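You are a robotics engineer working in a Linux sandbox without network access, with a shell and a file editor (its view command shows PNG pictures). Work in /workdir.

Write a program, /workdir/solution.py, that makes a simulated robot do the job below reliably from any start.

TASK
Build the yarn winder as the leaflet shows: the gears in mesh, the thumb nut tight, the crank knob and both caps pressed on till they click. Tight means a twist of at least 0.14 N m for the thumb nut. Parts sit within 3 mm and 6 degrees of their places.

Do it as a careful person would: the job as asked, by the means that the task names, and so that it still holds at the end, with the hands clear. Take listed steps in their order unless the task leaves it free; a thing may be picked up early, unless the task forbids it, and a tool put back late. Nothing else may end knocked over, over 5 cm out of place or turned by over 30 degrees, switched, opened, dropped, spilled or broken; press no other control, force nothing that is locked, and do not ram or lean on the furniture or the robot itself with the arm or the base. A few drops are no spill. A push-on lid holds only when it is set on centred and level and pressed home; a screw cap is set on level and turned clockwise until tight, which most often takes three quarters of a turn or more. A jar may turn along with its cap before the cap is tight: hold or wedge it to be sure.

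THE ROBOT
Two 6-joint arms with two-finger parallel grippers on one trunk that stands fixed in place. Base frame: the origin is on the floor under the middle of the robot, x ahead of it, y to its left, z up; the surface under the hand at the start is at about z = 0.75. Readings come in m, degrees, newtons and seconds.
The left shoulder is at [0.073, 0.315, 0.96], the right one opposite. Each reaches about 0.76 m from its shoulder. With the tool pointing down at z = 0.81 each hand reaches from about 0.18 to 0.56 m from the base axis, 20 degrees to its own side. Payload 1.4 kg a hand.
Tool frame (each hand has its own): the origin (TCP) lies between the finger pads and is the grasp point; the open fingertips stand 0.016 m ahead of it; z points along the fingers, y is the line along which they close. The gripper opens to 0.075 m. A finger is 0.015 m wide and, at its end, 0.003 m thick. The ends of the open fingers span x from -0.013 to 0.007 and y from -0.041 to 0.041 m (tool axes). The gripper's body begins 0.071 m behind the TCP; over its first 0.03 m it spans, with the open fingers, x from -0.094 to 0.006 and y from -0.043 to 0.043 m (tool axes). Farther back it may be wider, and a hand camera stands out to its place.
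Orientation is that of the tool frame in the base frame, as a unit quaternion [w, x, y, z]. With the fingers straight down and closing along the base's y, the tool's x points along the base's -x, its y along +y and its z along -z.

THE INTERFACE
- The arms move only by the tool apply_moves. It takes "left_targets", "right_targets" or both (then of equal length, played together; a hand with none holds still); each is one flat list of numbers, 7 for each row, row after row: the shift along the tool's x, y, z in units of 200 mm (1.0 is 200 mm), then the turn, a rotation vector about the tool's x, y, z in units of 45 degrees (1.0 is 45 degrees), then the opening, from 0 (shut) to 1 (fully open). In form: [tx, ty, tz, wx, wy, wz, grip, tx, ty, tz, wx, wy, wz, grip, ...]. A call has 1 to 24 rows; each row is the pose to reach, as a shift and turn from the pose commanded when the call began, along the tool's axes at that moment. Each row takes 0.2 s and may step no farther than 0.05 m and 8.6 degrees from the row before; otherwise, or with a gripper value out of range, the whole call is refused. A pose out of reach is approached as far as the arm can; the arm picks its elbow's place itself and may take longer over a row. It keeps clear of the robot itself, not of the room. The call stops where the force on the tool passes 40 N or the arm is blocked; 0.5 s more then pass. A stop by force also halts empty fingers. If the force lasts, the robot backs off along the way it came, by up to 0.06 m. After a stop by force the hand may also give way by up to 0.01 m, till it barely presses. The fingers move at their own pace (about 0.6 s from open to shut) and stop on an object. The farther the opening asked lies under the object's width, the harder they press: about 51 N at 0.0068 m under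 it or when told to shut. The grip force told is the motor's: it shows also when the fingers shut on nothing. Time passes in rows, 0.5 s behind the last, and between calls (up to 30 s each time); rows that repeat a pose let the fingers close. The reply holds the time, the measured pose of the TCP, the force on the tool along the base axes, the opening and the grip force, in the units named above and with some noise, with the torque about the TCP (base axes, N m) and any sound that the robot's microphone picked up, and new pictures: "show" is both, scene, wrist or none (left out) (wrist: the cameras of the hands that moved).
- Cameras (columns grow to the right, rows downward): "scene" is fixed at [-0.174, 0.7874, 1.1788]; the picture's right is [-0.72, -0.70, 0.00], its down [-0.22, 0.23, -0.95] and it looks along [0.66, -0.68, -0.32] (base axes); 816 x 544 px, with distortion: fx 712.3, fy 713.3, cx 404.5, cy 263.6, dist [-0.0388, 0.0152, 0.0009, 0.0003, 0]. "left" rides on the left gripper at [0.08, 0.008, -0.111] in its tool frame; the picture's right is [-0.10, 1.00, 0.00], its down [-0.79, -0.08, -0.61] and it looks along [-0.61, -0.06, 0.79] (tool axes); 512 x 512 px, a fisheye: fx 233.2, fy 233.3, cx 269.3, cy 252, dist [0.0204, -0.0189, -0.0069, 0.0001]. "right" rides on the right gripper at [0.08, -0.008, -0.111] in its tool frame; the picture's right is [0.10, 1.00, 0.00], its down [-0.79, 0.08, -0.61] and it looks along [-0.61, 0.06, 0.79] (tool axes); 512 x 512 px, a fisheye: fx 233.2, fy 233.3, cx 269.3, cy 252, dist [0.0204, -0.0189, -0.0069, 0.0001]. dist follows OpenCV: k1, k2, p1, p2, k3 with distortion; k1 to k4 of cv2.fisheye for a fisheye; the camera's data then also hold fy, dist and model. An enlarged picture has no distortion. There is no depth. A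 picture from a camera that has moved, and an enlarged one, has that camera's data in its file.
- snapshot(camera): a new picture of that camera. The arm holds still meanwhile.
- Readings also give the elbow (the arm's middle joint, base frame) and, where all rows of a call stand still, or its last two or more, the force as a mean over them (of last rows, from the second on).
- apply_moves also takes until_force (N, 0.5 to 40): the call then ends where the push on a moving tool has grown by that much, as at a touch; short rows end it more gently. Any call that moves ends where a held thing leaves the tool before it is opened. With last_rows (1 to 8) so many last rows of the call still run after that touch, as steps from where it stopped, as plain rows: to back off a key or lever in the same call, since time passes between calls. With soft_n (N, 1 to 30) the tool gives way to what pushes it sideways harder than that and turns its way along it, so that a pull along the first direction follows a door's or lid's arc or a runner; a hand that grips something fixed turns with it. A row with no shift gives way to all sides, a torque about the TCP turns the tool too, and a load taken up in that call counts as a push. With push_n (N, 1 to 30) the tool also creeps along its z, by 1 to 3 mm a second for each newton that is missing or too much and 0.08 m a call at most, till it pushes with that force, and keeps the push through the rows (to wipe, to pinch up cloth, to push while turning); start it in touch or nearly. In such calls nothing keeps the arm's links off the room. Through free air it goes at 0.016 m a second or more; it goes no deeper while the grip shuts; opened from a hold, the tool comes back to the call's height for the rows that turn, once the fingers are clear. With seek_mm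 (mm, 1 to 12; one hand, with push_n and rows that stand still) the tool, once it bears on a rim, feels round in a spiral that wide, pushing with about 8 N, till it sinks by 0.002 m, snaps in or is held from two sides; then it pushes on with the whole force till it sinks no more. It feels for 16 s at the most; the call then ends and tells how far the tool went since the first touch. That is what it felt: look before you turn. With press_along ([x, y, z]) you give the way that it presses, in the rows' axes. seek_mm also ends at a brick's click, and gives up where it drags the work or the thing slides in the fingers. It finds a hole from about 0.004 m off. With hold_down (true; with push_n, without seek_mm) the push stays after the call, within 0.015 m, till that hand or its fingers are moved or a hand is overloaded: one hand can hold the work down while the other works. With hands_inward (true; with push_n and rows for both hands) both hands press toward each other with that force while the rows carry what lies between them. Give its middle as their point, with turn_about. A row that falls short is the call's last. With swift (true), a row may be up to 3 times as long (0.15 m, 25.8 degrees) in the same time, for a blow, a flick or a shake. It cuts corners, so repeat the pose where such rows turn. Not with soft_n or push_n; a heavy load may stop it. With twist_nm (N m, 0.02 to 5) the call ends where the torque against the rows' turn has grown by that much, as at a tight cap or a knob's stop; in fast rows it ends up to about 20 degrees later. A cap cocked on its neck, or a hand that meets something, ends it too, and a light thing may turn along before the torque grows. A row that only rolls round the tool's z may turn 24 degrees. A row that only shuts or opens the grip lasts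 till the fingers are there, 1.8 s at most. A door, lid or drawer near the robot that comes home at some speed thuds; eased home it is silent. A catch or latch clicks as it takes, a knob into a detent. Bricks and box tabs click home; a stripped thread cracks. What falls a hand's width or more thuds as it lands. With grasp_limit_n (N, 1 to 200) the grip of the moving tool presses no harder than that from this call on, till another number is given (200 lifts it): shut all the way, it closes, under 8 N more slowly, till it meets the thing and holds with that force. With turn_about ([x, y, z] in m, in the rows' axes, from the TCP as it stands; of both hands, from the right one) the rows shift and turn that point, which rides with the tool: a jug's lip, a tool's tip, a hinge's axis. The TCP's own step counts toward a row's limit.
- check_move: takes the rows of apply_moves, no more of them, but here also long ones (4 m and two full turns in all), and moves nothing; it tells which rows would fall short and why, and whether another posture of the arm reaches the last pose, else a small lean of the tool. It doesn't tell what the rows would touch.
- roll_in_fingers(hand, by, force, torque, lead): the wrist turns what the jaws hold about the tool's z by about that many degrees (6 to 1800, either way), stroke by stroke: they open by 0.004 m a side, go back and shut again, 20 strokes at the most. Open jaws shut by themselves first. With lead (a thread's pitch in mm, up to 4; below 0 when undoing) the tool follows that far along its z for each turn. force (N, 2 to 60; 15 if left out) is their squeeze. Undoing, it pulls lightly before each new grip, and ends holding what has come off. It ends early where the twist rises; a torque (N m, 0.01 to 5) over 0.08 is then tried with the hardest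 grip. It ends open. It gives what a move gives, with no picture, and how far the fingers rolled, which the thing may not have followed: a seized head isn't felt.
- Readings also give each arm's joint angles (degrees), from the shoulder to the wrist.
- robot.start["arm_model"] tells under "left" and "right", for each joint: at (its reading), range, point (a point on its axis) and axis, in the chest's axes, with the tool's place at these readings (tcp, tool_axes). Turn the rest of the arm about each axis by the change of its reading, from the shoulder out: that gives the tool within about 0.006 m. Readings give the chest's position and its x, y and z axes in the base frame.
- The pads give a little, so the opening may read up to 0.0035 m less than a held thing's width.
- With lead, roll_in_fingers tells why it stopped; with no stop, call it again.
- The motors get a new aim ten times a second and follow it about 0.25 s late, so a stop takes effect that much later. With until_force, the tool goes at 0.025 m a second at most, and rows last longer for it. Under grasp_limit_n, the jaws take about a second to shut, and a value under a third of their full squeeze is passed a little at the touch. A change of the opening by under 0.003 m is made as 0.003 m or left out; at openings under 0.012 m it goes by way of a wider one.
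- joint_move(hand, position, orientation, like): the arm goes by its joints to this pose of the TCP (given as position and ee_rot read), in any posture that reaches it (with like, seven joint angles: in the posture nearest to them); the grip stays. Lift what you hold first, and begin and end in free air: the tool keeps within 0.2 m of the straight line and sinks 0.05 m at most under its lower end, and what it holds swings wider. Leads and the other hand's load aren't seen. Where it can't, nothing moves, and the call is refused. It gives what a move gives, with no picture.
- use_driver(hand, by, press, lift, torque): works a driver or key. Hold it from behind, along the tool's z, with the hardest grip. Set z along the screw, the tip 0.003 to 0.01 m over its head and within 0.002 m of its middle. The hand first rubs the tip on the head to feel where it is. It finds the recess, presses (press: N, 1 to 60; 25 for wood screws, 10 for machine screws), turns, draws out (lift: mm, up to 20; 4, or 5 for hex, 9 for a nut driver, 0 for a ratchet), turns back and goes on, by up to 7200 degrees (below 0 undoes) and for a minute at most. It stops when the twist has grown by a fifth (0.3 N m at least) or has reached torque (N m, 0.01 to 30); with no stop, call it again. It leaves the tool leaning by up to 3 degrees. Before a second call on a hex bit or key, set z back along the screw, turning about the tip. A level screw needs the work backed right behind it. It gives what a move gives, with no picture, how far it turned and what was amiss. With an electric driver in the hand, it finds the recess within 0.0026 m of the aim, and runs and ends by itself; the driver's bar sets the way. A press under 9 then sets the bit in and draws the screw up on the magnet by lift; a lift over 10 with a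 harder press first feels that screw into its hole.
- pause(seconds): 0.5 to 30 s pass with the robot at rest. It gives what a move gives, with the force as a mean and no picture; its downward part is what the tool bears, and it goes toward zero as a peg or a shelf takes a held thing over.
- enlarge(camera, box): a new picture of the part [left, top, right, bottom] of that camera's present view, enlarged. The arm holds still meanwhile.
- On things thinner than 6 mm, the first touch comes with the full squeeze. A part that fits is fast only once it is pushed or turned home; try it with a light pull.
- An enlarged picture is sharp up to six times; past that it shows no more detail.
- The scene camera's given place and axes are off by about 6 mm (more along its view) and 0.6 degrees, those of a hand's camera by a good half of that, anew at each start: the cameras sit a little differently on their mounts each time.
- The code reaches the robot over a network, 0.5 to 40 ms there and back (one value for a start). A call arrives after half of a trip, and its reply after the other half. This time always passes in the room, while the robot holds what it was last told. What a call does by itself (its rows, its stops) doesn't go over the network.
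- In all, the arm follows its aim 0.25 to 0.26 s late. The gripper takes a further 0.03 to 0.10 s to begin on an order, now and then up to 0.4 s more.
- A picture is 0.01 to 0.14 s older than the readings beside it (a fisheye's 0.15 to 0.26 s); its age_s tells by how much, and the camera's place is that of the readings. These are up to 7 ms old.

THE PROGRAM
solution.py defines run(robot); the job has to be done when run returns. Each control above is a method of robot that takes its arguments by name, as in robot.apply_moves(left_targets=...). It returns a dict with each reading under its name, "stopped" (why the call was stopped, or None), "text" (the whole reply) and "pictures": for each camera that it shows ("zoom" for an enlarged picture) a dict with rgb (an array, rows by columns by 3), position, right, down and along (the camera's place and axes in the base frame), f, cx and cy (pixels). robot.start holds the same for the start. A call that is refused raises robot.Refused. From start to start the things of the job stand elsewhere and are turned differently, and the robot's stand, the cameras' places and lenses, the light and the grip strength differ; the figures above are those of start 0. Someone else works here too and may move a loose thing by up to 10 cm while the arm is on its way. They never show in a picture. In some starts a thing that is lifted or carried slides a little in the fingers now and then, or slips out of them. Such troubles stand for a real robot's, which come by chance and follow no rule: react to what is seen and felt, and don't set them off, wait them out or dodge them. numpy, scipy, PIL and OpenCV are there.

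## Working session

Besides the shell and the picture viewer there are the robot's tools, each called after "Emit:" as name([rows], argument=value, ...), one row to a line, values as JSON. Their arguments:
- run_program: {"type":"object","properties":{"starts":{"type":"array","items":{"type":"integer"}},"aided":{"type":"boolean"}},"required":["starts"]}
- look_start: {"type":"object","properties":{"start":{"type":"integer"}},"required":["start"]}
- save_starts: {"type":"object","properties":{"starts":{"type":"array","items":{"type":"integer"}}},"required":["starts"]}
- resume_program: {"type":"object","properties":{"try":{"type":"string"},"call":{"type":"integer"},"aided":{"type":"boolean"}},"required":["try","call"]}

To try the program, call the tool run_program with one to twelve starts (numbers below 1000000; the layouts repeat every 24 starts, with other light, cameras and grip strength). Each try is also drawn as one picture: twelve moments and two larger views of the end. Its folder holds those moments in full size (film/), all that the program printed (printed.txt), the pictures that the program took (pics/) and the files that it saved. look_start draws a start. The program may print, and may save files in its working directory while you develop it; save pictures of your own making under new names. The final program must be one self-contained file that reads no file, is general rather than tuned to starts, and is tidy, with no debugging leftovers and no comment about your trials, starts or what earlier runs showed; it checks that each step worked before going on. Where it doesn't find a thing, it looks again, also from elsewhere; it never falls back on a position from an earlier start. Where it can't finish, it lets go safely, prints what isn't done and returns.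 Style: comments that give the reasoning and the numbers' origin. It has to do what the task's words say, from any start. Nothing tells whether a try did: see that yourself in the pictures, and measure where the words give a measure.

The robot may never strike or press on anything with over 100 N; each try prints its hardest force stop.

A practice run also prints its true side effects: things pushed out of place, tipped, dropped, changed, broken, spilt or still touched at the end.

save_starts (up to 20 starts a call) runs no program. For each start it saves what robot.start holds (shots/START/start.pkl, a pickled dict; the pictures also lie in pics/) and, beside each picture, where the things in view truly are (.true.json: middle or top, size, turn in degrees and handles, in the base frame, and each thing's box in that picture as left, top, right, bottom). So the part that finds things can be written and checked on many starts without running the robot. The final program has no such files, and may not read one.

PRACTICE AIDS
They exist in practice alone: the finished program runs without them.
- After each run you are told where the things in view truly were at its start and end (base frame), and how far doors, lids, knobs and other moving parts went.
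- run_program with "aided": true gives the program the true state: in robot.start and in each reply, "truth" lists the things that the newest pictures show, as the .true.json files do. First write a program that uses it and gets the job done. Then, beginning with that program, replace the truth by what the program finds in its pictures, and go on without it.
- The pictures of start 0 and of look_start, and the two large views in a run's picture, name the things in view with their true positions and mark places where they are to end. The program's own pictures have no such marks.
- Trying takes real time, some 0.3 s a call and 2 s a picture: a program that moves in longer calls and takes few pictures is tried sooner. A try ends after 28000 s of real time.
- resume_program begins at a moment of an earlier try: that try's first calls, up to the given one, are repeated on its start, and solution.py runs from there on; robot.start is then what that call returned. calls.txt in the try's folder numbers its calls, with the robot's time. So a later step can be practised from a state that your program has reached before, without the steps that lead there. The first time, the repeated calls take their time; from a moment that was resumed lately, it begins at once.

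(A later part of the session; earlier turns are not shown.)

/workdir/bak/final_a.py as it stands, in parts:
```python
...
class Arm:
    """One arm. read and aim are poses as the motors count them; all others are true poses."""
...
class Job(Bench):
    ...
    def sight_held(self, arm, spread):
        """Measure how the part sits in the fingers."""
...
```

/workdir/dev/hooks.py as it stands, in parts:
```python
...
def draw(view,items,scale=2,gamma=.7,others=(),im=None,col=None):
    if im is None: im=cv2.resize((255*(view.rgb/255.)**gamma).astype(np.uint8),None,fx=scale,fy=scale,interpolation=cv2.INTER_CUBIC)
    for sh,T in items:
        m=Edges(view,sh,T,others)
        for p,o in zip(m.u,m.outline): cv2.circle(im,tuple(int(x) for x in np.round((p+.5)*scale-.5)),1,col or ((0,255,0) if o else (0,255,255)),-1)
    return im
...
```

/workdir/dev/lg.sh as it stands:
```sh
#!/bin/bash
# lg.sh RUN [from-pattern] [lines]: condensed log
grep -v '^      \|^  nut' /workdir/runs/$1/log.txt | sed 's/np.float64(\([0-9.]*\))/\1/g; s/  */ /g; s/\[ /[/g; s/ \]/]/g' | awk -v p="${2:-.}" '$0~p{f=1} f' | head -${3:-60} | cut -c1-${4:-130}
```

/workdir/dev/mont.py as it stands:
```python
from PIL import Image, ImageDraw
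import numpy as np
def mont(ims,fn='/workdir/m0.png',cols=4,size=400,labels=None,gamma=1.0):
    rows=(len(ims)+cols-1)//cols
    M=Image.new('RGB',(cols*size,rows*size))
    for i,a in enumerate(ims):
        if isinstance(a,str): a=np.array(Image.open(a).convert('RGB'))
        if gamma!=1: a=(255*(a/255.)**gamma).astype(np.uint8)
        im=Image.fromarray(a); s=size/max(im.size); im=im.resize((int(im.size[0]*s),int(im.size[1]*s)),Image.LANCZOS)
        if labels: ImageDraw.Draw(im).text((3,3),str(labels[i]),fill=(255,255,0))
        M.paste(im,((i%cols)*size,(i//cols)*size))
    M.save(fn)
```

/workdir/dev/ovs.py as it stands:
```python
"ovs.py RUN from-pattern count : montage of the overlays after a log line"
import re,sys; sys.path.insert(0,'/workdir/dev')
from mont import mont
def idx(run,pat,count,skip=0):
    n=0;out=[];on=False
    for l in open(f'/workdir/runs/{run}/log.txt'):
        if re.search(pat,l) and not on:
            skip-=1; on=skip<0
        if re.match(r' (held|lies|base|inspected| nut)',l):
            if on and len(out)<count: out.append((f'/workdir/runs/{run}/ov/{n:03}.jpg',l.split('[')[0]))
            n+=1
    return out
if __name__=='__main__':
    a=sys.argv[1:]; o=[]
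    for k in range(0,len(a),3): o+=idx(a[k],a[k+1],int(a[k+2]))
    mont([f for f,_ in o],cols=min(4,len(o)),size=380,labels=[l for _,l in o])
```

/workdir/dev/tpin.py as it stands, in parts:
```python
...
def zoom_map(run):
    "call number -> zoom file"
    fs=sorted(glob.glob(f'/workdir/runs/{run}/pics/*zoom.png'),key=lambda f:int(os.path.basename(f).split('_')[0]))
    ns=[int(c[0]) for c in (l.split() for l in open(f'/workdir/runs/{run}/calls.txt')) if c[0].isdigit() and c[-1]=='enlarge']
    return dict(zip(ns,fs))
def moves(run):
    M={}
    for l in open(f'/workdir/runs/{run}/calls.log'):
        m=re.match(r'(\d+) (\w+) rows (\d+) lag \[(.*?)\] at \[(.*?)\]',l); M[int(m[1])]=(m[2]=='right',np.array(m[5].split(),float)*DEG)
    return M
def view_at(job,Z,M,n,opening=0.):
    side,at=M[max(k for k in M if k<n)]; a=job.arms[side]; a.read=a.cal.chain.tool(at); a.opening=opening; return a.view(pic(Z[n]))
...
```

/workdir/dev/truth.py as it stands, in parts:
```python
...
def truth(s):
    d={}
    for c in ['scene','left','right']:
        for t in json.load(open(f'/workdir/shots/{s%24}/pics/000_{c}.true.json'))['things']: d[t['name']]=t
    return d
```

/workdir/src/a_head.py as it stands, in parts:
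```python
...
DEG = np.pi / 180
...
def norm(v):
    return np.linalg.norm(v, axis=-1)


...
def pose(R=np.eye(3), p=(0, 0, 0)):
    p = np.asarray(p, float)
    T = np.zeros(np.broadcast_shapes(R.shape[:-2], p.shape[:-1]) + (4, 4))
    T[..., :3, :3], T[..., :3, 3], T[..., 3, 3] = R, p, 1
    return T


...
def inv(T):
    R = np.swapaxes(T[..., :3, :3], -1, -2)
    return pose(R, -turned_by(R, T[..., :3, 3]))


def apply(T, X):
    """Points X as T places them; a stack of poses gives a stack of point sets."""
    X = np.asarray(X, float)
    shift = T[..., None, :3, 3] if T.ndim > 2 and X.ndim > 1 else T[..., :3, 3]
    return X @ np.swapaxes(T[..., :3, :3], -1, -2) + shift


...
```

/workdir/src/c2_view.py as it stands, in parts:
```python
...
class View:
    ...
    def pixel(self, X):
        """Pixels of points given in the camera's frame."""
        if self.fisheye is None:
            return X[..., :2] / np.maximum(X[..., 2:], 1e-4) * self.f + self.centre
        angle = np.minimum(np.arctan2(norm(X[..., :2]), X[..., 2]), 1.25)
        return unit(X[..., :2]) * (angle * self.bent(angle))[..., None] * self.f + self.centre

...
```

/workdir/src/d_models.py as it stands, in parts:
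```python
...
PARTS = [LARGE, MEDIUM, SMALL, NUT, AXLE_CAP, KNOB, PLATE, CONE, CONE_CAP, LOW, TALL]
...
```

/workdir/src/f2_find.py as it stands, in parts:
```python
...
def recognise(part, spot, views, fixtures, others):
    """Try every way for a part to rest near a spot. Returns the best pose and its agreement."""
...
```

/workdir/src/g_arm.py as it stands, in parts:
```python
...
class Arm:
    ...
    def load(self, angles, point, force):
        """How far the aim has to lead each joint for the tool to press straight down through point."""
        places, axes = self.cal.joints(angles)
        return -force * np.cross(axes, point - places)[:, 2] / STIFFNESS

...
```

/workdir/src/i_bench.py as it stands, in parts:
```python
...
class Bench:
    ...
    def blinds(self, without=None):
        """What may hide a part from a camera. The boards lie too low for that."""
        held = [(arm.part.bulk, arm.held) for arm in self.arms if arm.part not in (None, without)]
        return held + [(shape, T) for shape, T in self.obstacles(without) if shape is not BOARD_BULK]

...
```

Emit:
run_program(starts=[58,75,37,38,40,44,45,48,52,53])

```text
start 58: the program ran to its end; ended at 1932 s after 960 calls; force stops 0; side effects: none; picture: runs/045_start58/film.png
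truly, at the start (base frame, m): yarn winder base middle [0.517, -0.051, 0.827], turned -164.0 degrees; large gear middle [0.556, 0.339, 0.77], turned 166.0 degrees; medium gear middle [0.544, 0.124, 0.763], turned 145.0 degrees; small gear middle [0.463, 0.103, 0.771], turned -156.0 degrees; yarn plate middle [0.407, -0.372, 0.766], turned -176.0 degrees; winding cone middle [0.572, -0.242, 0.8], turned -16.0 degrees; tall yarn guide middle [0.607, -0.318, 0.814], turned -73.0 degrees; short yarn guide middle [0.624, -0.375, 0.794], turned -73.0 degrees; thumb nut middle [0.43, 0.301, 0.765], turned -71.0 degrees; axle cap middle [0.441, 0.362, 0.759], turned -173.0 degrees; crank knob middle [0.399, 0.188, 0.779], turned 91.0 degrees; cone cap middle [0.432, -0.257, 0.764], turned 179.0 degrees; cone board middle [0.513, -0.335, 0.762], turned -73.0 degrees; gear board middle [0.478, 0.245, 0.754], turned -89.0 degrees
truly, at the end (base frame, m): yarn winder base middle [0.514, -0.049, 0.827], turned -168.0 degrees; large gear middle [0.601, -0.03, 0.787], turned 178.0 degrees; medium gear middle [0.532, -0.046, 0.784], turned 122.0 degrees; small gear middle [0.492, -0.054, 0.796], turned -154.0 degrees; yarn plate middle [0.491, -0.054, 0.815], turned -94.0 degrees; winding cone middle [0.492, -0.054, 0.853], turned 8.0 degrees; tall yarn guide middle [0.425, -0.069, 0.81], turned 12.0 degrees; short yarn guide middle [0.396, -0.101, 0.79], turned 12.0 degrees; thumb nut middle [0.6, -0.03, 0.805], turned -108.0 degrees; axle cap middle [0.531, -0.045, 0.8], turned -14.0 degrees; crank knob middle [0.568, -0.029, 0.807], turned 27.0 degrees; cone cap middle [0.492, -0.054, 0.903], turned -164.0 degrees; cone board middle [0.512, -0.335, 0.762], turned -73.0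 degrees; gear board middle [0.478, 0.245, 0.754], turned -89.0 degrees
END 11 960 1932 2431 145 404

start 75: the program ran to its end; ended at 1537 s after 780 calls; force stops 0; side effects: none; picture: runs/045_start75/film.png
truly, at the start (base frame, m): yarn winder base middle [0.506, -0.036, 0.827], turned -53.0 degrees; large gear middle [0.567, 0.285, 0.77], turned -90.0 degrees; medium gear middle [0.493, 0.164, 0.767], turned -87.0 degrees; small gear middle [0.427, 0.173, 0.779], turned 89.0 degrees; yarn plate middle [0.439, -0.412, 0.766], turned 43.0 degrees; winding cone middle [0.592, -0.26, 0.8], turned -36.0 degrees; tall yarn guide middle [0.602, -0.326, 0.814], turned -90.0 degrees; short yarn guide middle [0.602, -0.386, 0.794], turned -90.0 degrees; thumb nut middle [0.419, 0.336, 0.765], turned 3.0 degrees; axle cap middle [0.439, 0.284, 0.764], turned -9.0 degrees; crank knob middle [0.393, 0.286, 0.768], turned 40.0 degrees; cone cap middle [0.55, -0.323, 0.764], turned -158.0 degrees; gear board middle [0.505, 0.245, 0.754], turned -90.0 degrees; cone board middle [0.507, -0.316, 0.762], turned -90.0 degrees
truly, at the end (base frame, m): yarn winder base middle [0.505, -0.035, 0.827], turned -53.0 degrees; large gear middle [0.452, 0.035, 0.787], turned 161.0 degrees; medium gear middle [0.494, -0.021, 0.784], turned -157.0 degrees; small gear middle [0.518, -0.054, 0.796], turned 70.0 degrees; yarn plate middle [0.518, -0.054, 0.815], turned 70.0 degrees; winding cone middle [0.518, -0.054, 0.853], turned -14.0 degrees; tall yarn guide middle [0.56, -0.109, 0.81], turned -53.0 degrees; short yarn guide middle [0.601, -0.122, 0.79], turned -53.0 degrees; thumb nut middle [0.452, 0.035, 0.805], turned -111.0 degrees; axle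 cap middle [0.494, -0.021, 0.8], turned 72.0 degrees; crank knob middle [0.421, 0.046, 0.807], turned 151.0 degrees; cone cap middle [0.518, -0.054, 0.903], turned -116.0 degrees; cone board middle [0.505, -0.316, 0.762], turned -90.0 degrees; gear board middle [0.505, 0.245, 0.754], turned -90.0 degrees
END 11 780 1537 2051 115 403

start 37: the program ran to its end; ended at 1820 s after 914 calls; force stops 0; side effects: none; picture: runs/045_start37/film.png
truly, at the start (base frame, m): yarn winder base middle [0.461, -0.05, 0.827], turned -107.0 degrees; large gear middle [0.527, 0.301, 0.77], turned -117.0 degrees; medium gear middle [0.503, 0.195, 0.767], turned -91.0 degrees; small gear middle [0.581, 0.163, 0.779], turned 143.0 degrees; yarn plate middle [0.361, -0.39, 0.763], turned -166.0 degrees; winding cone middle [0.684, -0.216, 0.768], turned -128.0 degrees; tall yarn guide middle [0.6, -0.335, 0.814], turned -90.0 degrees; short yarn guide middle [0.6, -0.395, 0.794], turned -90.0 degrees; thumb nut middle [0.414, 0.303, 0.765], turned 146.0 degrees; axle cap middle [0.43, 0.262, 0.764], turned 89.0 degrees; crank knob middle [0.428, 0.202, 0.779], turned 89.0 degrees; cone cap middle [0.483, -0.287, 0.764], turned 85.0 degrees; cone board middle [0.505, -0.325, 0.762], turned -90.0 degrees; gear board middle [0.51, 0.255, 0.754], turned -91.0 degrees
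truly, at the end (base frame, m): yarn winder base middle [0.529, -0.017, 0.827], turned -111.0 degrees; large gear middle [0.561, 0.065, 0.787], turned 142.0 degrees; medium gear middle [0.535, -0.001, 0.784], turned -164.0 degrees; small gear middle [0.521, -0.039, 0.796], turned 85.0 degrees; yarn plate middle [0.521, -0.039, 0.815], turned -36.0 degrees; winding cone middle [0.521, -0.039, 0.853], turned -41.0 degrees; tall yarn guide middle [0.497, -0.103, 0.81], turned -111.0 degrees; short yarn guide middle [0.507, -0.145, 0.79], turned -111.0 degrees; thumb nut middle [0.56, 0.065, 0.805], turned 129.0 degrees; axle cap middle [0.535, -0.001, 0.8], turned 140.0 degrees; crank knob middle [0.534, 0.085, 0.807], turned 90.0 degrees; cone cap middle [0.521, -0.039, 0.903], turned 103.0 degrees; cone board middle [0.503, -0.325, 0.762], turned -90.0 degrees; gear board middle [0.51, 0.255, 0.754], turned -91.0 degrees
fitting the large gear: the pictures of the table do not agree.
END 11 914 1820 2373 175 414

start 38: the program ran to its end; ended at 1989 s after 972 calls; force stops 0; side effects: none; picture: runs/045_start38/film.png
truly, at the start (base frame, m): yarn winder base middle [0.489, 0.036, 0.827], turned 153.0 degrees; large gear middle [0.591, 0.424, 0.77], turned 94.0 degrees; medium gear middle [0.566, 0.223, 0.763], turned -141.0 degrees; small gear middle [0.57, 0.303, 0.779], turned 75.0 degrees; yarn plate middle [0.399, -0.189, 0.766], turned -155.0 degrees; winding cone middle [0.481, -0.096, 0.768], turned 14.0 degrees; tall yarn guide middle [0.596, -0.243, 0.814], turned -86.0 degrees; short yarn guide middle [0.6, -0.303, 0.794], turned -86.0 degrees; thumb nut middle [0.446, 0.393, 0.765], turned 141.0 degrees; axle cap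 middle [0.433, 0.331, 0.764], turned -68.0 degrees; crank knob middle [0.435, 0.224, 0.76], turned -179.0 degrees; cone cap middle [0.546, -0.298, 0.764], turned 141.0 degrees; gear board middle [0.505, 0.345, 0.754], turned -90.0 degrees; cone board middle [0.501, -0.239, 0.762], turned -86.0 degrees
truly, at the end (base frame, m): yarn winder base middle [0.484, 0.036, 0.827], turned 153.0 degrees; large gear middle [0.562, -0.005, 0.787], turned 114.0 degrees; medium gear middle [0.499, 0.028, 0.784], turned 178.0 degrees; small gear middle [0.463, 0.047, 0.796], turned 61.0 degrees; yarn plate middle [0.463, 0.046, 0.815], turned -119.0 degrees; winding cone middle [0.463, 0.046, 0.853], turned -100.0 degrees; tall yarn guide middle [0.402, 0.078, 0.81], turned -27.0 degrees; short yarn guide middle [0.359, 0.072, 0.79], turned -27.0 degrees; thumb nut middle [0.562, -0.004, 0.805], turned 90.0 degrees; axle cap middle [0.499, 0.028, 0.8], turned -124.0 degrees; crank knob middle [0.549, 0.026, 0.807], turned 114.0 degrees; cone cap middle [0.463, 0.046, 0.903], turned -131.0 degrees; gear board middle [0.505, 0.345, 0.754], turned -90.0 degrees; cone board middle [0.499, -0.24, 0.762], turned -86.0 degrees
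fitting the winding cone: the base is not where it was.
END 11 972 1989 2520 164 528

start 40: the program ran to its end; ended at 1904 s after 957 calls; force stops 0; side effects: none; picture: runs/045_start40/film.png
truly, at the start (base frame, m): yarn winder base middle [0.469, -0.063, 0.827], turned 147.0 degrees; large gear middle [0.608, 0.36, 0.768], turned -91.0 degrees; medium gear middle [0.572, 0.166, 0.767], turned 134.0 degrees; small gear middle [0.396, 0.132, 0.771], turned 37.0 degrees; yarn plate middle [0.487, -0.428, 0.765], turned -129.0 degrees; winding cone middle [0.566, -0.243, 0.8], turned 16.0 degrees; tall yarn guide middle [0.584, -0.34, 0.814], turned -95.0 degrees; short yarn guide middle [0.579, -0.399, 0.794], turned -95.0 degrees; thumb nut middle [0.486, 0.349, 0.765], turned -136.0 degrees; axle cap middle [0.493, 0.256, 0.764], turned -30.0 degrees; crank knob middle [0.481, 0.178, 0.768], turned 79.0 degrees; cone cap middle [0.458, -0.283, 0.764], turned -26.0 degrees; gear board middle [0.501, 0.257, 0.754], turned -96.0 degrees; cone board middle [0.49, -0.322, 0.762], turned -95.0 degrees
truly, at the end (base frame, m): yarn winder base middle [0.463, -0.061, 0.827], turned 146.0 degrees; large gear middle [0.536, -0.11, 0.787], turned -152.0 degrees; medium gear middle [0.477, -0.07, 0.784], turned 132.0 degrees; small gear middle [0.443, -0.048, 0.796], turned 11.0 degrees; yarn plate middle [0.443, -0.049, 0.815], turned 71.0 degrees; winding cone middle [0.443, -0.048, 0.853], turned 50.0 degrees; tall yarn guide middle [0.386, -0.01, 0.81], turned -34.0 degrees; short yarn guide middle [0.343, -0.011, 0.79], turned -34.0 degrees; thumb nut middle [0.536, -0.11, 0.805], turned 175.0 degrees; axle cap middle [0.477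, -0.071, 0.8], turned -32.0 degrees; crank knob middle [0.507, -0.125, 0.807], turned -168.0 degrees; cone cap middle [0.443, -0.048, 0.903], turned 12.0 degrees; cone board middle [0.489, -0.322, 0.762], turned -95.0 degrees; gear board middle [0.501, 0.257, 0.754], turned -96.0 degrees
fitting the axle cap: no clear way for the left arm.
withdrawing the left hand: no clear way for the left arm.
END 11 957 1904 2390 147 510

start 44: the program ran to its end; ended at 1571 s after 848 calls; force stops 0; side effects: none; picture: runs/045_start44/film.png
truly, at the start (base frame, m): yarn winder base middle [0.394, 0.114, 0.827], turned -22.0 degrees; large gear middle [0.431, 0.507, 0.768], turned -151.0 degrees; medium gear middle [0.297, 0.408, 0.767], turned -49.0 degrees; small gear middle [0.313, 0.321, 0.779], turned -178.0 degrees; yarn plate middle [0.35, -0.265, 0.766], turned 32.0 degrees; winding cone middle [0.485, -0.142, 0.8], turned -107.0 degrees; tall yarn guide middle [0.477, -0.215, 0.814], turned -84.0 degrees; short yarn guide middle [0.484, -0.275, 0.794], turned -84.0 degrees; thumb nut middle [0.331, 0.523, 0.757], turned -144.0 degrees; axle cap middle [0.392, 0.409, 0.764], turned -73.0 degrees; crank knob middle [0.332, 0.274, 0.76], turned 32.0 degrees; cone cap middle [0.413, -0.124, 0.764], turned 104.0 degrees; gear board middle [0.405, 0.395, 0.754], turned -90.0 degrees; cone board middle [0.382, -0.216, 0.762], turned -84.0 degrees; yarn winder leaflet middle [0.677, 0.213, 0.883], turned -90.0 degrees
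truly, at the end (base frame, m): yarn winder base middle [0.362, 0.176, 0.827], turned -20.0 degrees; large gear middle [0.279, 0.206, 0.787], turned 143.0 degrees; medium gear middle [0.346, 0.182, 0.784], turned 166.0 degrees; small gear middle [0.383, 0.168, 0.796], turned -134.0 degrees; yarn plate middle [0.384, 0.168, 0.815], turned 46.0 degrees; winding cone middle [0.383, 0.168, 0.853], turned -77.0 degrees; tall yarn guide middle [0.448, 0.144, 0.81], turned -20.0 degrees; short yarn guide middle [0.489, 0.156, 0.79], turned -20.0 degrees; thumb nut middle [0.279, 0.206, 0.805], turned 96.0 degrees; axle cap middle [0.345, 0.182, 0.8], turned 117.0 degrees; crank knob middle [0.253, 0.225, 0.807], turned 114.0 degrees; cone cap middle [0.383, 0.168, 0.903], turned 121.0 degrees; gear board middle [0.405, 0.395, 0.754], turned -90.0 degrees; cone board middle [0.38, -0.216, 0.762], turned -84.0 degrees
fitting the large gear: the pictures of the table do not agree.
END 11 848 1571 2039 130 406

start 45: the program ran to its end; ended at 1712 s after 870 calls; force stops 0; side effects: none; picture: runs/045_start45/film.png
truly, at the start (base frame, m): yarn winder base middle [0.418, 0.121, 0.827], turned 178.0 degrees; large gear middle [0.436, 0.51, 0.768], turned 164.0 degrees; medium gear middle [0.316, 0.27, 0.763], turned -85.0 degrees; small gear middle [0.469, 0.271, 0.771], turned 94.0 degrees; yarn plate middle [0.301, -0.204, 0.766], turned -73.0 degrees; winding cone middle [0.478, -0.286, 0.768], turned -14.0 degrees; tall yarn guide middle [0.513, -0.131, 0.814], turned -83.0 degrees; short yarn guide middle [0.52, -0.19, 0.794], turned -83.0 degrees; thumb nut middle [0.392, 0.404, 0.765], turned -131.0 degrees; axle cap middle [0.497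, 0.39, 0.764], turned -48.0 degrees; crank knob middle [0.325, 0.34, 0.779], turned 90.0 degrees; cone cap middle [0.267, -0.063, 0.756], turned -168.0 degrees; cone board middle [0.418, -0.132, 0.762], turned -83.0 degrees; gear board middle [0.405, 0.395, 0.754], turned -90.0 degrees; yarn winder leaflet middle [0.685, 0.103, 0.883], turned -91.0 degrees
truly, at the end (base frame, m): yarn winder base middle [0.419, 0.122, 0.827], turned 178.0 degrees; large gear middle [0.507, 0.119, 0.787], turned 64.0 degrees; medium gear middle [0.436, 0.121, 0.784], turned -36.0 degrees; small gear middle [0.395, 0.122, 0.796], turned -85.0 degrees; yarn plate middle [0.395, 0.122, 0.815], turned -85.0 degrees; winding cone middle [0.395, 0.122, 0.853], turned -135.0 degrees; tall yarn guide middle [0.327, 0.124, 0.81], turned -1.0 degrees; short yarn guide middle [0.291, 0.1, 0.79], turned -1.0 degrees; thumb nut middle [0.507, 0.119, 0.805], turned 118.0 degrees; axle cap middle [0.436, 0.121, 0.8], turned -95.0 degrees; crank knob middle [0.521, 0.148, 0.807], turned 104.0 degrees; cone cap middle [0.396, 0.122, 0.903], turned -16.0 degrees; gear board middle [0.405, 0.395, 0.754], turned -90.0 degrees; cone board middle [0.417, -0.132, 0.762], turned -83.0 degrees
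END 11 870 1712 2258 117 404

start 48: the program ran to its end; ended at 1776 s after 880 calls; force stops 0; side effects: none; picture: runs/045_start48/film.png
truly, at the start (base frame, m): yarn winder base middle [0.45, 0.098, 0.827], turned 152.0 degrees; large gear middle [0.529, 0.48, 0.77], turned 134.0 degrees; medium gear middle [0.443, 0.336, 0.767], turned -95.0 degrees; small gear middle [0.526, 0.311, 0.779], turned 89.0 degrees; yarn plate middle [0.467, -0.271, 0.766], turned -132.0 degrees; winding cone middle [0.616, -0.018, 0.768], turned -1.0 degrees; tall yarn guide middle [0.569, -0.185, 0.814], turned -90.0 degrees; short yarn guide middle [0.569, -0.245, 0.794], turned -90.0 degrees; thumb nut middle [0.424, 0.405, 0.765], turned 128.0 degrees; axle cap middle [0.425, 0.47, 0.764], turned -125.0 degrees; crank knob middle [0.352, 0.313, 0.768], turned -5.0 degrees; cone cap middle [0.408, -0.07, 0.763], turned -102.0 degrees; cone board middle [0.474, -0.175, 0.762], turned -90.0 degrees; gear board middle [0.453, 0.395, 0.754], turned -95.0 degrees
truly, at the end (base frame, m): yarn winder base middle [0.447, 0.097, 0.827], turned 151.0 degrees; large gear middle [0.524, 0.053, 0.787], turned 132.0 degrees; medium gear middle [0.462, 0.088, 0.784], turned 171.0 degrees; small gear middle [0.427, 0.108, 0.796], turned 76.0 degrees; yarn plate middle [0.427, 0.108, 0.815], turned 136.0 degrees; winding cone middle [0.427, 0.108, 0.853], turned -9.0 degrees; tall yarn guide middle [0.366, 0.141, 0.81], turned -29.0 degrees; short yarn guide middle [0.324, 0.137, 0.79], turned -29.0 degrees; thumb nut middle [0.524, 0.054, 0.805], turned 62.0 degrees; axle cap middle [0.462, 0.088, 0.8], turned 164.0 degrees; crank knob middle [0.502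, 0.078, 0.807], turned 110.0 degrees; cone cap middle [0.427, 0.108, 0.903], turned -108.0 degrees; gear board middle [0.453, 0.395, 0.754], turned -95.0 degrees; cone board middle [0.473, -0.174, 0.762], turned -90.0 degrees
END 11 880 1776 2325 141 404

start 52: the program ran to its end; ended at 2709 s after 1278 calls; force stops 0; side effects: none; picture: runs/045_start52/film.png
truly, at the start (base frame, m): yarn winder base middle [0.481, -0.157, 0.827], turned 20.0 degrees; large gear middle [0.571, 0.183, 0.77], turned 173.0 degrees; medium gear middle [0.534, 0.088, 0.767], turned -89.0 degrees; small gear middle [0.578, 0.018, 0.771], turned -158.0 degrees; yarn plate middle [0.415, -0.516, 0.766], turned -48.0 degrees; winding cone middle [0.647, -0.389, 0.768], turned 60.0 degrees; tall yarn guide middle [0.571, -0.433, 0.814], turned -94.0 degrees; short yarn guide middle [0.567, -0.493, 0.794], turned -94.0 degrees; thumb nut middle [0.486, 0.2, 0.765], turned 91.0 degrees; axle cap middle [0.465, 0.255, 0.76], turned -70.0 degrees; crank knob middle [0.464, 0.034, 0.763], turned -136.0 degrees; cone cap middle [0.454, -0.321, 0.764], turned -81.0 degrees; cone board middle [0.476, -0.417, 0.762], turned -94.0 degrees; gear board middle [0.538, 0.148, 0.754], turned -89.0 degrees
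truly, at the end (base frame, m): yarn winder base middle [0.477, -0.153, 0.827], turned 18.0 degrees; large gear middle [0.394, -0.181, 0.787], turned -177.0 degrees; medium gear middle [0.461, -0.159, 0.784], turned -108.0 degrees; small gear middle [0.499, -0.146, 0.796], turned 157.0 degrees; yarn plate middle [0.415, -0.516, 0.766], turned -48.0 degrees; winding cone middle [0.647, -0.389, 0.768], turned 60.0 degrees; tall yarn guide middle [0.571, -0.433, 0.814], turned -94.0 degrees; short yarn guide middle [0.567, -0.493, 0.794], turned -94.0 degrees; thumb nut middle [0.393, -0.181, 0.805], turned 78.0 degrees; axle cap middle [0.464, -0.159, 0.804], turned 129.0 degrees; crank knob middle [0.463, 0.033, 0.763], turned -141.0 degrees; cone cap middle [0.454, -0.321, 0.764], turned -81.0 degrees; cone board middle [0.476, -0.417, 0.762], turned -94.0 degrees
fitting the axle cap: the left arm stopped (stopped in row 12 (left hand): the arm was blocked; the commanded pose is now the measured one).
withdrawing the left hand: the left arm stopped (out of reach).
fitting the axle cap: the axle cap is not where it was.
fitting the axle cap: the axle cap is not where it was.
fitting the axle cap: the axle cap is not where it was.
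fitting the axle cap: the fingers have missed the axle cap.
END 4 1278 2709 2858 272 526

start 53: the program ran to its end; ended at 1664 s after 881 calls; force stops 0; side effects: none; picture: runs/045_start53/film.png
truly, at the start (base frame, m): yarn winder base middle [0.419, 0.144, 0.827], turned -1.0 degrees; large gear middle [0.543, 0.45, 0.77], turned 56.0 degrees; medium gear middle [0.342, 0.381, 0.767], turned 127.0 degrees; small gear middle [0.399, 0.242, 0.771], turned 45.0 degrees; yarn plate middle [0.349, -0.265, 0.766], turned -41.0 degrees; winding cone middle [0.548, -0.141, 0.8], turned 124.0 degrees; tall yarn guide middle [0.536, -0.221, 0.814], turned -95.0 degrees; short yarn guide middle [0.53, -0.281, 0.794], turned -95.0 degrees; thumb nut middle [0.37, 0.501, 0.762], turned 37.0 degrees; axle cap middle [0.416, 0.523, 0.756], turned 133.0 degrees; crank knob middle [0.351, 0.315, 0.768], turned 180.0 degrees; cone cap middle [0.342, -0.125, 0.764], turned 158.0 degrees; gear board middle [0.455, 0.395, 0.754], turned -90.0 degrees; cone board middle [0.442, -0.203, 0.762], turned -95.0 degrees
truly, at the end (base frame, m): yarn winder base middle [0.418, 0.146, 0.827], turned -2.0 degrees; large gear middle [0.33, 0.148, 0.787], turned 146.0 degrees; medium gear middle [0.401, 0.146, 0.784], turned -3.0 degrees; small gear middle [0.441, 0.145, 0.796], turned 140.0 degrees; yarn plate middle [0.441, 0.145, 0.815], turned -40.0 degrees; winding cone middle [0.441, 0.145, 0.853], turned 155.0 degrees; tall yarn guide middle [0.51, 0.144, 0.81], turned -1.0 degrees; short yarn guide middle [0.546, 0.168, 0.79], turned 179.0 degrees; thumb nut middle [0.33, 0.148, 0.805], turned -66.0 degrees; axle cap middle [0.401, 0.146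, 0.8], turned -21.0 degrees; crank knob middle [0.303, 0.167, 0.807], turned 92.0 degrees; cone cap middle [0.441, 0.145, 0.903], turned -139.0 degrees; gear board middle [0.455, 0.395, 0.754], turned -90.0 degrees; cone board middle [0.44, -0.203, 0.762], turned -95.0 degrees
END 11 881 1664 2179 133 403
```

```bash
cd /workdir
cp -r src bak/src_c10a; dev/lg.sh 045_start52 'checkpoint.*thumb nut' 90 170 | grep -v '^ gear\|^ fixture'
```

```text
[checkpoint 597 thumb nut 1128 s]
grasp axle cap left 1 50.0 5.35
 lies [-0.01 -0.11 -0.35 -0.02 0.02 0.] 0.48
 gripped [0.13 0.32 -1.01] 17.0 18.0
 slid? 0.4 0.49
 flipped? 0.4 0.46
 held [-0.95 0.09 -1.09 -0.04 -1.52 0.06] 0.4
 slid? 0.43 0.54
 flipped? 0.43 0.54
 held [-2.18 0.03 -1.48 0.01 0.59 -0.01] 0.43
 base [0.48 1.9 -0.23] [-0.02 0.01 -0.27] 0.79
 peck along/side/z [-3.3 -0.27 3.85] [-0. 3.] 2.5 
 peck along/side/z [1.07 0.84 5.05] [1.27 -0.05] 2.5 
 peck along/side/z [9.78 -0.44 -2.67] [2.3 -0.05] 2.5 
 flipped? 0.5 0.49
 held [0.55 -0.03 0.33 0. -0.04 -0.] 0.5
 base [0.21 -0.13 -0.23] [0. 0.02 -0.01] 0.74
 peck along/side/z [-3.28 -0.49 -1.7] [0. 3.] 3.75 
 peck along/side/z [-1.88 1.02 3.29] [-0.79 -0.05] 3.75 
 peck along/side/z [2.38 -0.85 4.56] [0.48 -0.13] 3.75 
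 peck along/side/z [1.38 -0.87 4.48] [0.73 -0.19] 3.75 
 peck along/side/z [-2.22 0.48 3.19] [0.24 -0.06] 3.75 
 peck along/side/z [0.06 1.79 3.92] [0.24 -0.06] 3.75 
 peck along/side/z [2.24 -2.03 4.43] [0.24 -0.06] 3.75 
 peck along/side/z [-0.04 -0.5 3.81] [0.24 -0.06] 3.75 
 peck along/side/z [2.79 0.37 4.38] [2.37 0.16] 3.75 
 peck along/side/z [0.12 0.28 3.96] [1.34 0.17] 3.75 
 peck along/side/z [1.59 0.21 4.46] [1.58 0.11] 3.75 
 slid? 0.41 0.56
 flipped? 0.41 0.48
 held [0.39 -0. 0.17 -0.03 -0.2 0.04] 0.41
 base [0.02 -0.01 -0.01] [0.01 0.05 -0.13] 0.74
 peck along/side/z [-2.56 0.01 -2.18] [-0. 3.] 5.0 
 peck along/side/z [-2.31 -0.25 -2.69] [-1.03 0.01] 5.0 
 peck along/side/z [-1.93 -0.22 -2.64] [-1.03 0.01] 5.0 
 peck along/side/z [-0.45 0.26 -2.65] [-0.79 -0.05] 5.0 
 peck along/side/z [-1.17 1.37 -2.53] [-3.64 -0.08] 5.0 
 peck along/side/z [-1.26 1.35 -2.52] [-3.64 -0.08] 5.0 
 peck along/side/z [-2.94 1.5 -1.34] [-3.64 -0.08] 5.0 
 peck along/side/z [-6.74 -2.91 0.15] [-3.64 -0.08] 5.0 
 peck along/side/z [-0.03 0.22 -2.57] [1.03 -0.01] 5.0 
 lower 0.0 3.5 [0.23 0.25 4.89 0.4 -0.5 0.02] 
 pulse 8 [0.15 0.65 4.96 0.37 -0.04 0.11] 
 pulse 12 [-0.17 0.81 4.93 0.49 -0.19 0.17] 
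 pulse 16 [-0.56 1.07 5.05 0.64 -0.12 0.31] 
 pulse 20 [-0.78 1.26 5.04 0.85 -0.16 0.16] 
 pulse 24 [-0.19 0.79 5.27 0.37 -0.09 0.22] 
 ! 668 left stopped in row 12 (left hand): the arm was blocked; the commanded pose is now the measured one
While fitting the axle cap: the left arm stopped (stopped in row 12 (left hand): the arm was blocked; the commanded pose is now the measured one).
 ! 671 left left hand out of reach, approached as far as the arm can: row 5 (row 5: the arm can't take that pose from this posture; short by 0.023 m and 0.0 degrees)
While withdrawing the left hand: the left arm stopped (out of reach).
 base [-0.06 0.53 0.75] [0.06 -0.06 0.05] 0.75
 base [-1.18 -1.13 -0.3] [0.08 0.02 0.22] 0.7
 inspected axle cap [0.39 -0.11 2.7 0.01 0.02 -0.] [0.33, 0.28, 0.25]
found tall yarn guide 0.53 
found short yarn guide 0.75 
found winding cone 0.77 
found yarn plate 0.57 
found axle cap 0.41 
found cone cap 0.91 
found crank knob 0.72 
grasp axle cap right 1 -40.0 3.72
 lies [3.05 -0.77 1.17 0. 0.03 0.] 0.0
While fitting the axle cap: the axle cap is not where it was.
 base [-0.1 0.15 0.83] [0.05 -0.06 0.06] 0.75
 base [-0.82 -1.41 -0.28] [0.07 0.02 0.12] 0.68
 inspected axle cap [0.35 -0.09 2.6 0.01 0. -0.] [0.29, 0.28, 0.28]
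found tall yarn guide 0.79 
found short yarn guide 0.73 
found winding cone 0.8 
found yarn plate 0.74 
found axle cap 0.4 
found cone cap 0.9 
found crank knob 0.66 
grasp axle cap right 1 -50.0 3.72
 lies [0.73 -1.58 0.76 -0. 0. -0.] 0.0
While fitting the axle cap: the axle cap is not where it was.
 base [-0.23 -0.17 0.94] [0.07 -0.06 -0.03] 0.78
```

```bash
cd /workdir; export OMP_NUM_THREADS=1; grep -n "found axle" runs/045_start52/log.txt | head -1; python3 dev/ovs.py 045_start52 'grasp axle cap' 4 045_start52 'While withdrawing' 4
```

```text
12:found axle cap 0.49 
```

View /workdir/m0.png

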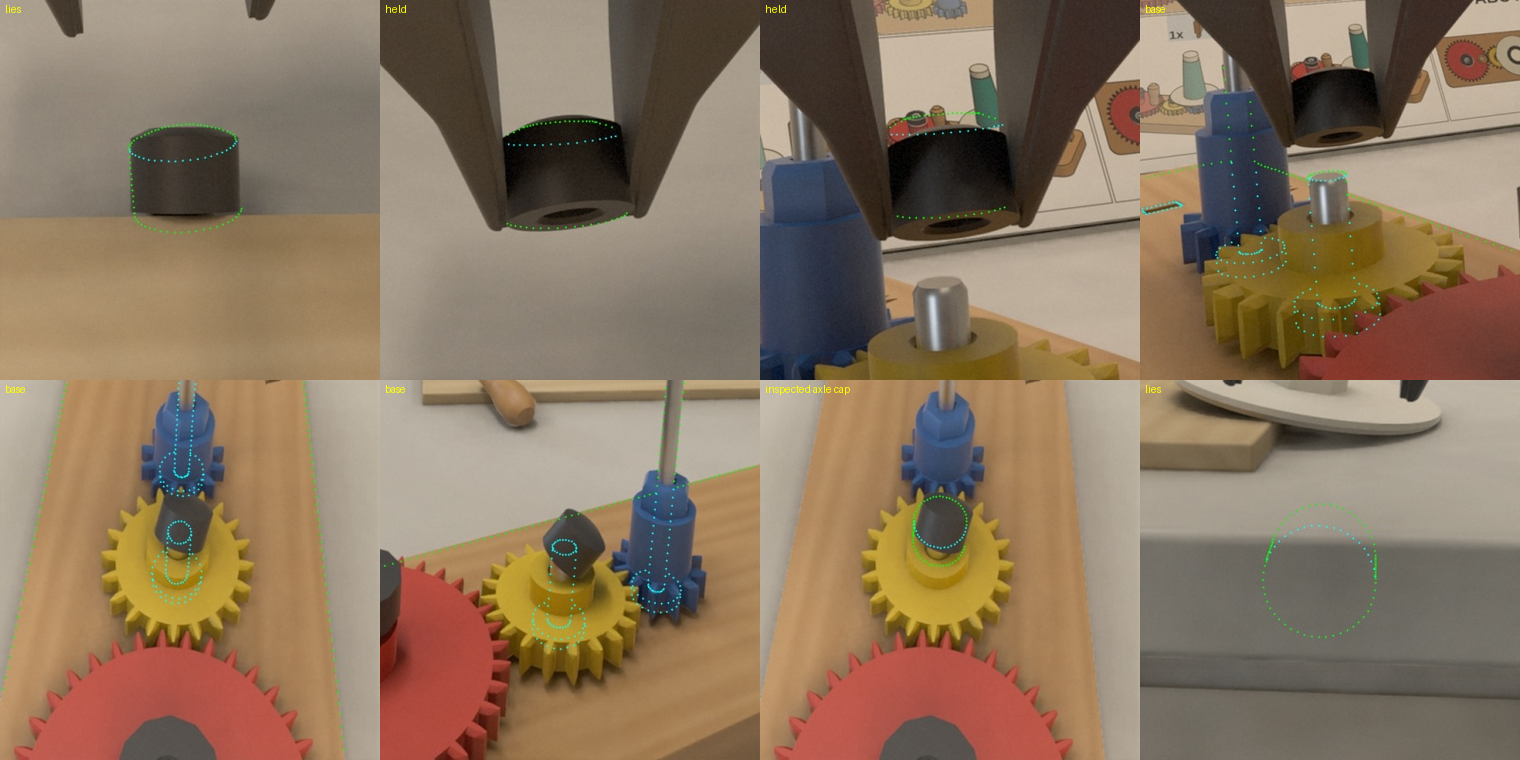

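```bash
cd /workdir; export OMP_NUM_THREADS=1; cat dev/tcap.py | head -30; cat > dev/tfirst.py <<'EOF'
"close-ups of a part from a run's first look, and recognise on them"
_n=__name__; __name__='x'; exec(open('/workdir/dev/tpin.py').read()); __name__=_n
def first_views(run,part):
    call=min(int(f.split('job')[-1][:-4]) for f in glob.glob(f'/workdir/runs/{run}/job*.pkl')); job=load(f'/workdir/runs/{run}/job{call}.pkl')
    Z,M=zoom_map(run),moves(run)
    if part not in job.places: return job,None,[]
    c=apply(job.places[part],part.shape.middle); V=[]
    for n in [n for n in Z if n<call and n>40]:
        d=json.load(open(Z[n][:-3]+'json'))
        if norm(np.array(d['position'])-c)>.35: continue
        v=view_at(job,Z,M,n); u=v.pixel(apply(inv(v.pose),c)); size=v.f[0]*part.shape.radius/norm(v.pose[:3,3]-c)/v.size[0]
        if norm(u/v.size-.5)<.16 and size>.1: V.append((n,v))
    return job,c,V
if __name__=='__main__':
    part=[p for p in PARTS if sys.argv[2] in p.name][0]; job,c,V=first_views(sys.argv[1],part); print([n for n,v in V])
    t=truth(int(sys.argv[1].split('start')[1])%24)[part.name]; print(t['tilt'])
    ims=[]
    for k in range(0,len(V)-2,3):
        W=[v for n,v in V[k:k+3]]; T,q=recognise(part,c,W,job.fixtures,job.blinds(part)); print(q,np.arccos(T[2,2])/DEG,(apply(T,part.shape.middle)-c)*1e3)
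        ims+=[draw(v,[(part.shape,T)],1)[::-1,::-1] for v in W]
    mont(ims[:3],cols=3,size=380)
EOF
python3 dev/tfirst.py 045_start52 'axle cap'
```

```text
exec(open('/workdir/dev/replay.py').read())
from multiprocessing import Pool
cv2.setNumThreads(1)
def one(r):
    n=int(r.split('start')[1]); fs=glob.glob(f'runs/{r}/job*.pkl'); job=load(min(fs,key=lambda f:int(f.split('job')[1][:-4]))); tr=truth(n%24)
    Z=sorted(glob.glob(f'runs/{r}/pics/*zoom.png'))[:75]; out=[]
    for p in (AXLE_CAP,NUT):
        T=job.places[p]; c=apply(T,p.shape.middle); V=[]
        for f in Z:
            v=told(job,f); X=apply(inv(v.pose),c[None]); u=v.pixel(X)[0]
            if X[0,2]>0 and abs(u/v.rgb.shape[0]-.5).max()<.12 and X[0,2]<.4: V.append(v)
        if len(V)<3: out.append('?'); continue
        S,q=recognise(p,np.r_[c[:2],.764],V[:3],job.fixtures,job.blinds(p))
        out.append(f"{p.name} {np.arccos(T[2,2].clip(-1,1))/DEG:.0f}->{np.arccos(S[2,2].clip(-1,1))/DEG:.0f}/{tr[p.name]['tilt']} q{q:.2f}")
    print(r,out,flush=True)
if __name__=='__main__':
    with Pool(2) as P: P.map(one,'040_start12 040_start15 041_start15 041_start19 041_start20 043_start26 043_start27 043_start28 043_start29 043_start30 043_start32 041_start22 041_start23 040_start9 040_start10 043_start41'.split(),1)
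[]
33Traceback (most recent call last):
    fh = fp.fileno()
         ^^^^^^^^^
AttributeError: '_idat' object has no attribute 'fileno'

During handling of the above exception, another exception occurred:

Traceback (most recent call last):
  File "/workdir/dev/tfirst.py", line 21, in <module>
    mont(ims[:3],cols=3,size=380)
    ~~~~^^^^^^^^^^^^^^^^^^^^^^^^^
  File "/workdir/dev/mont.py", line 12, in mont
    M.save(fn)
    ~~~~~~^^^^
ValueError: cannot write empty image
```

View /workdir/m0.png

```bash
cd /workdir; export OMP_NUM_THREADS=1; sed -i 's/if norm(np.array(d\[.position.\])-c)>.35: continue/if norm(np.array(d["position"])-c)>.4: continue/; s/ and size>.1:/ and size>.06 and apply(inv(v.pose),c)[2]>0:/' dev/tfirst.py; python3 dev/tfirst.py 045_start52 'axle cap' 2>&1 | tail -5
```

```text
[126, 129, 133]
33
0.6814674434107436 32.7202790054513 [-0.41 -0.21  1.11]
```

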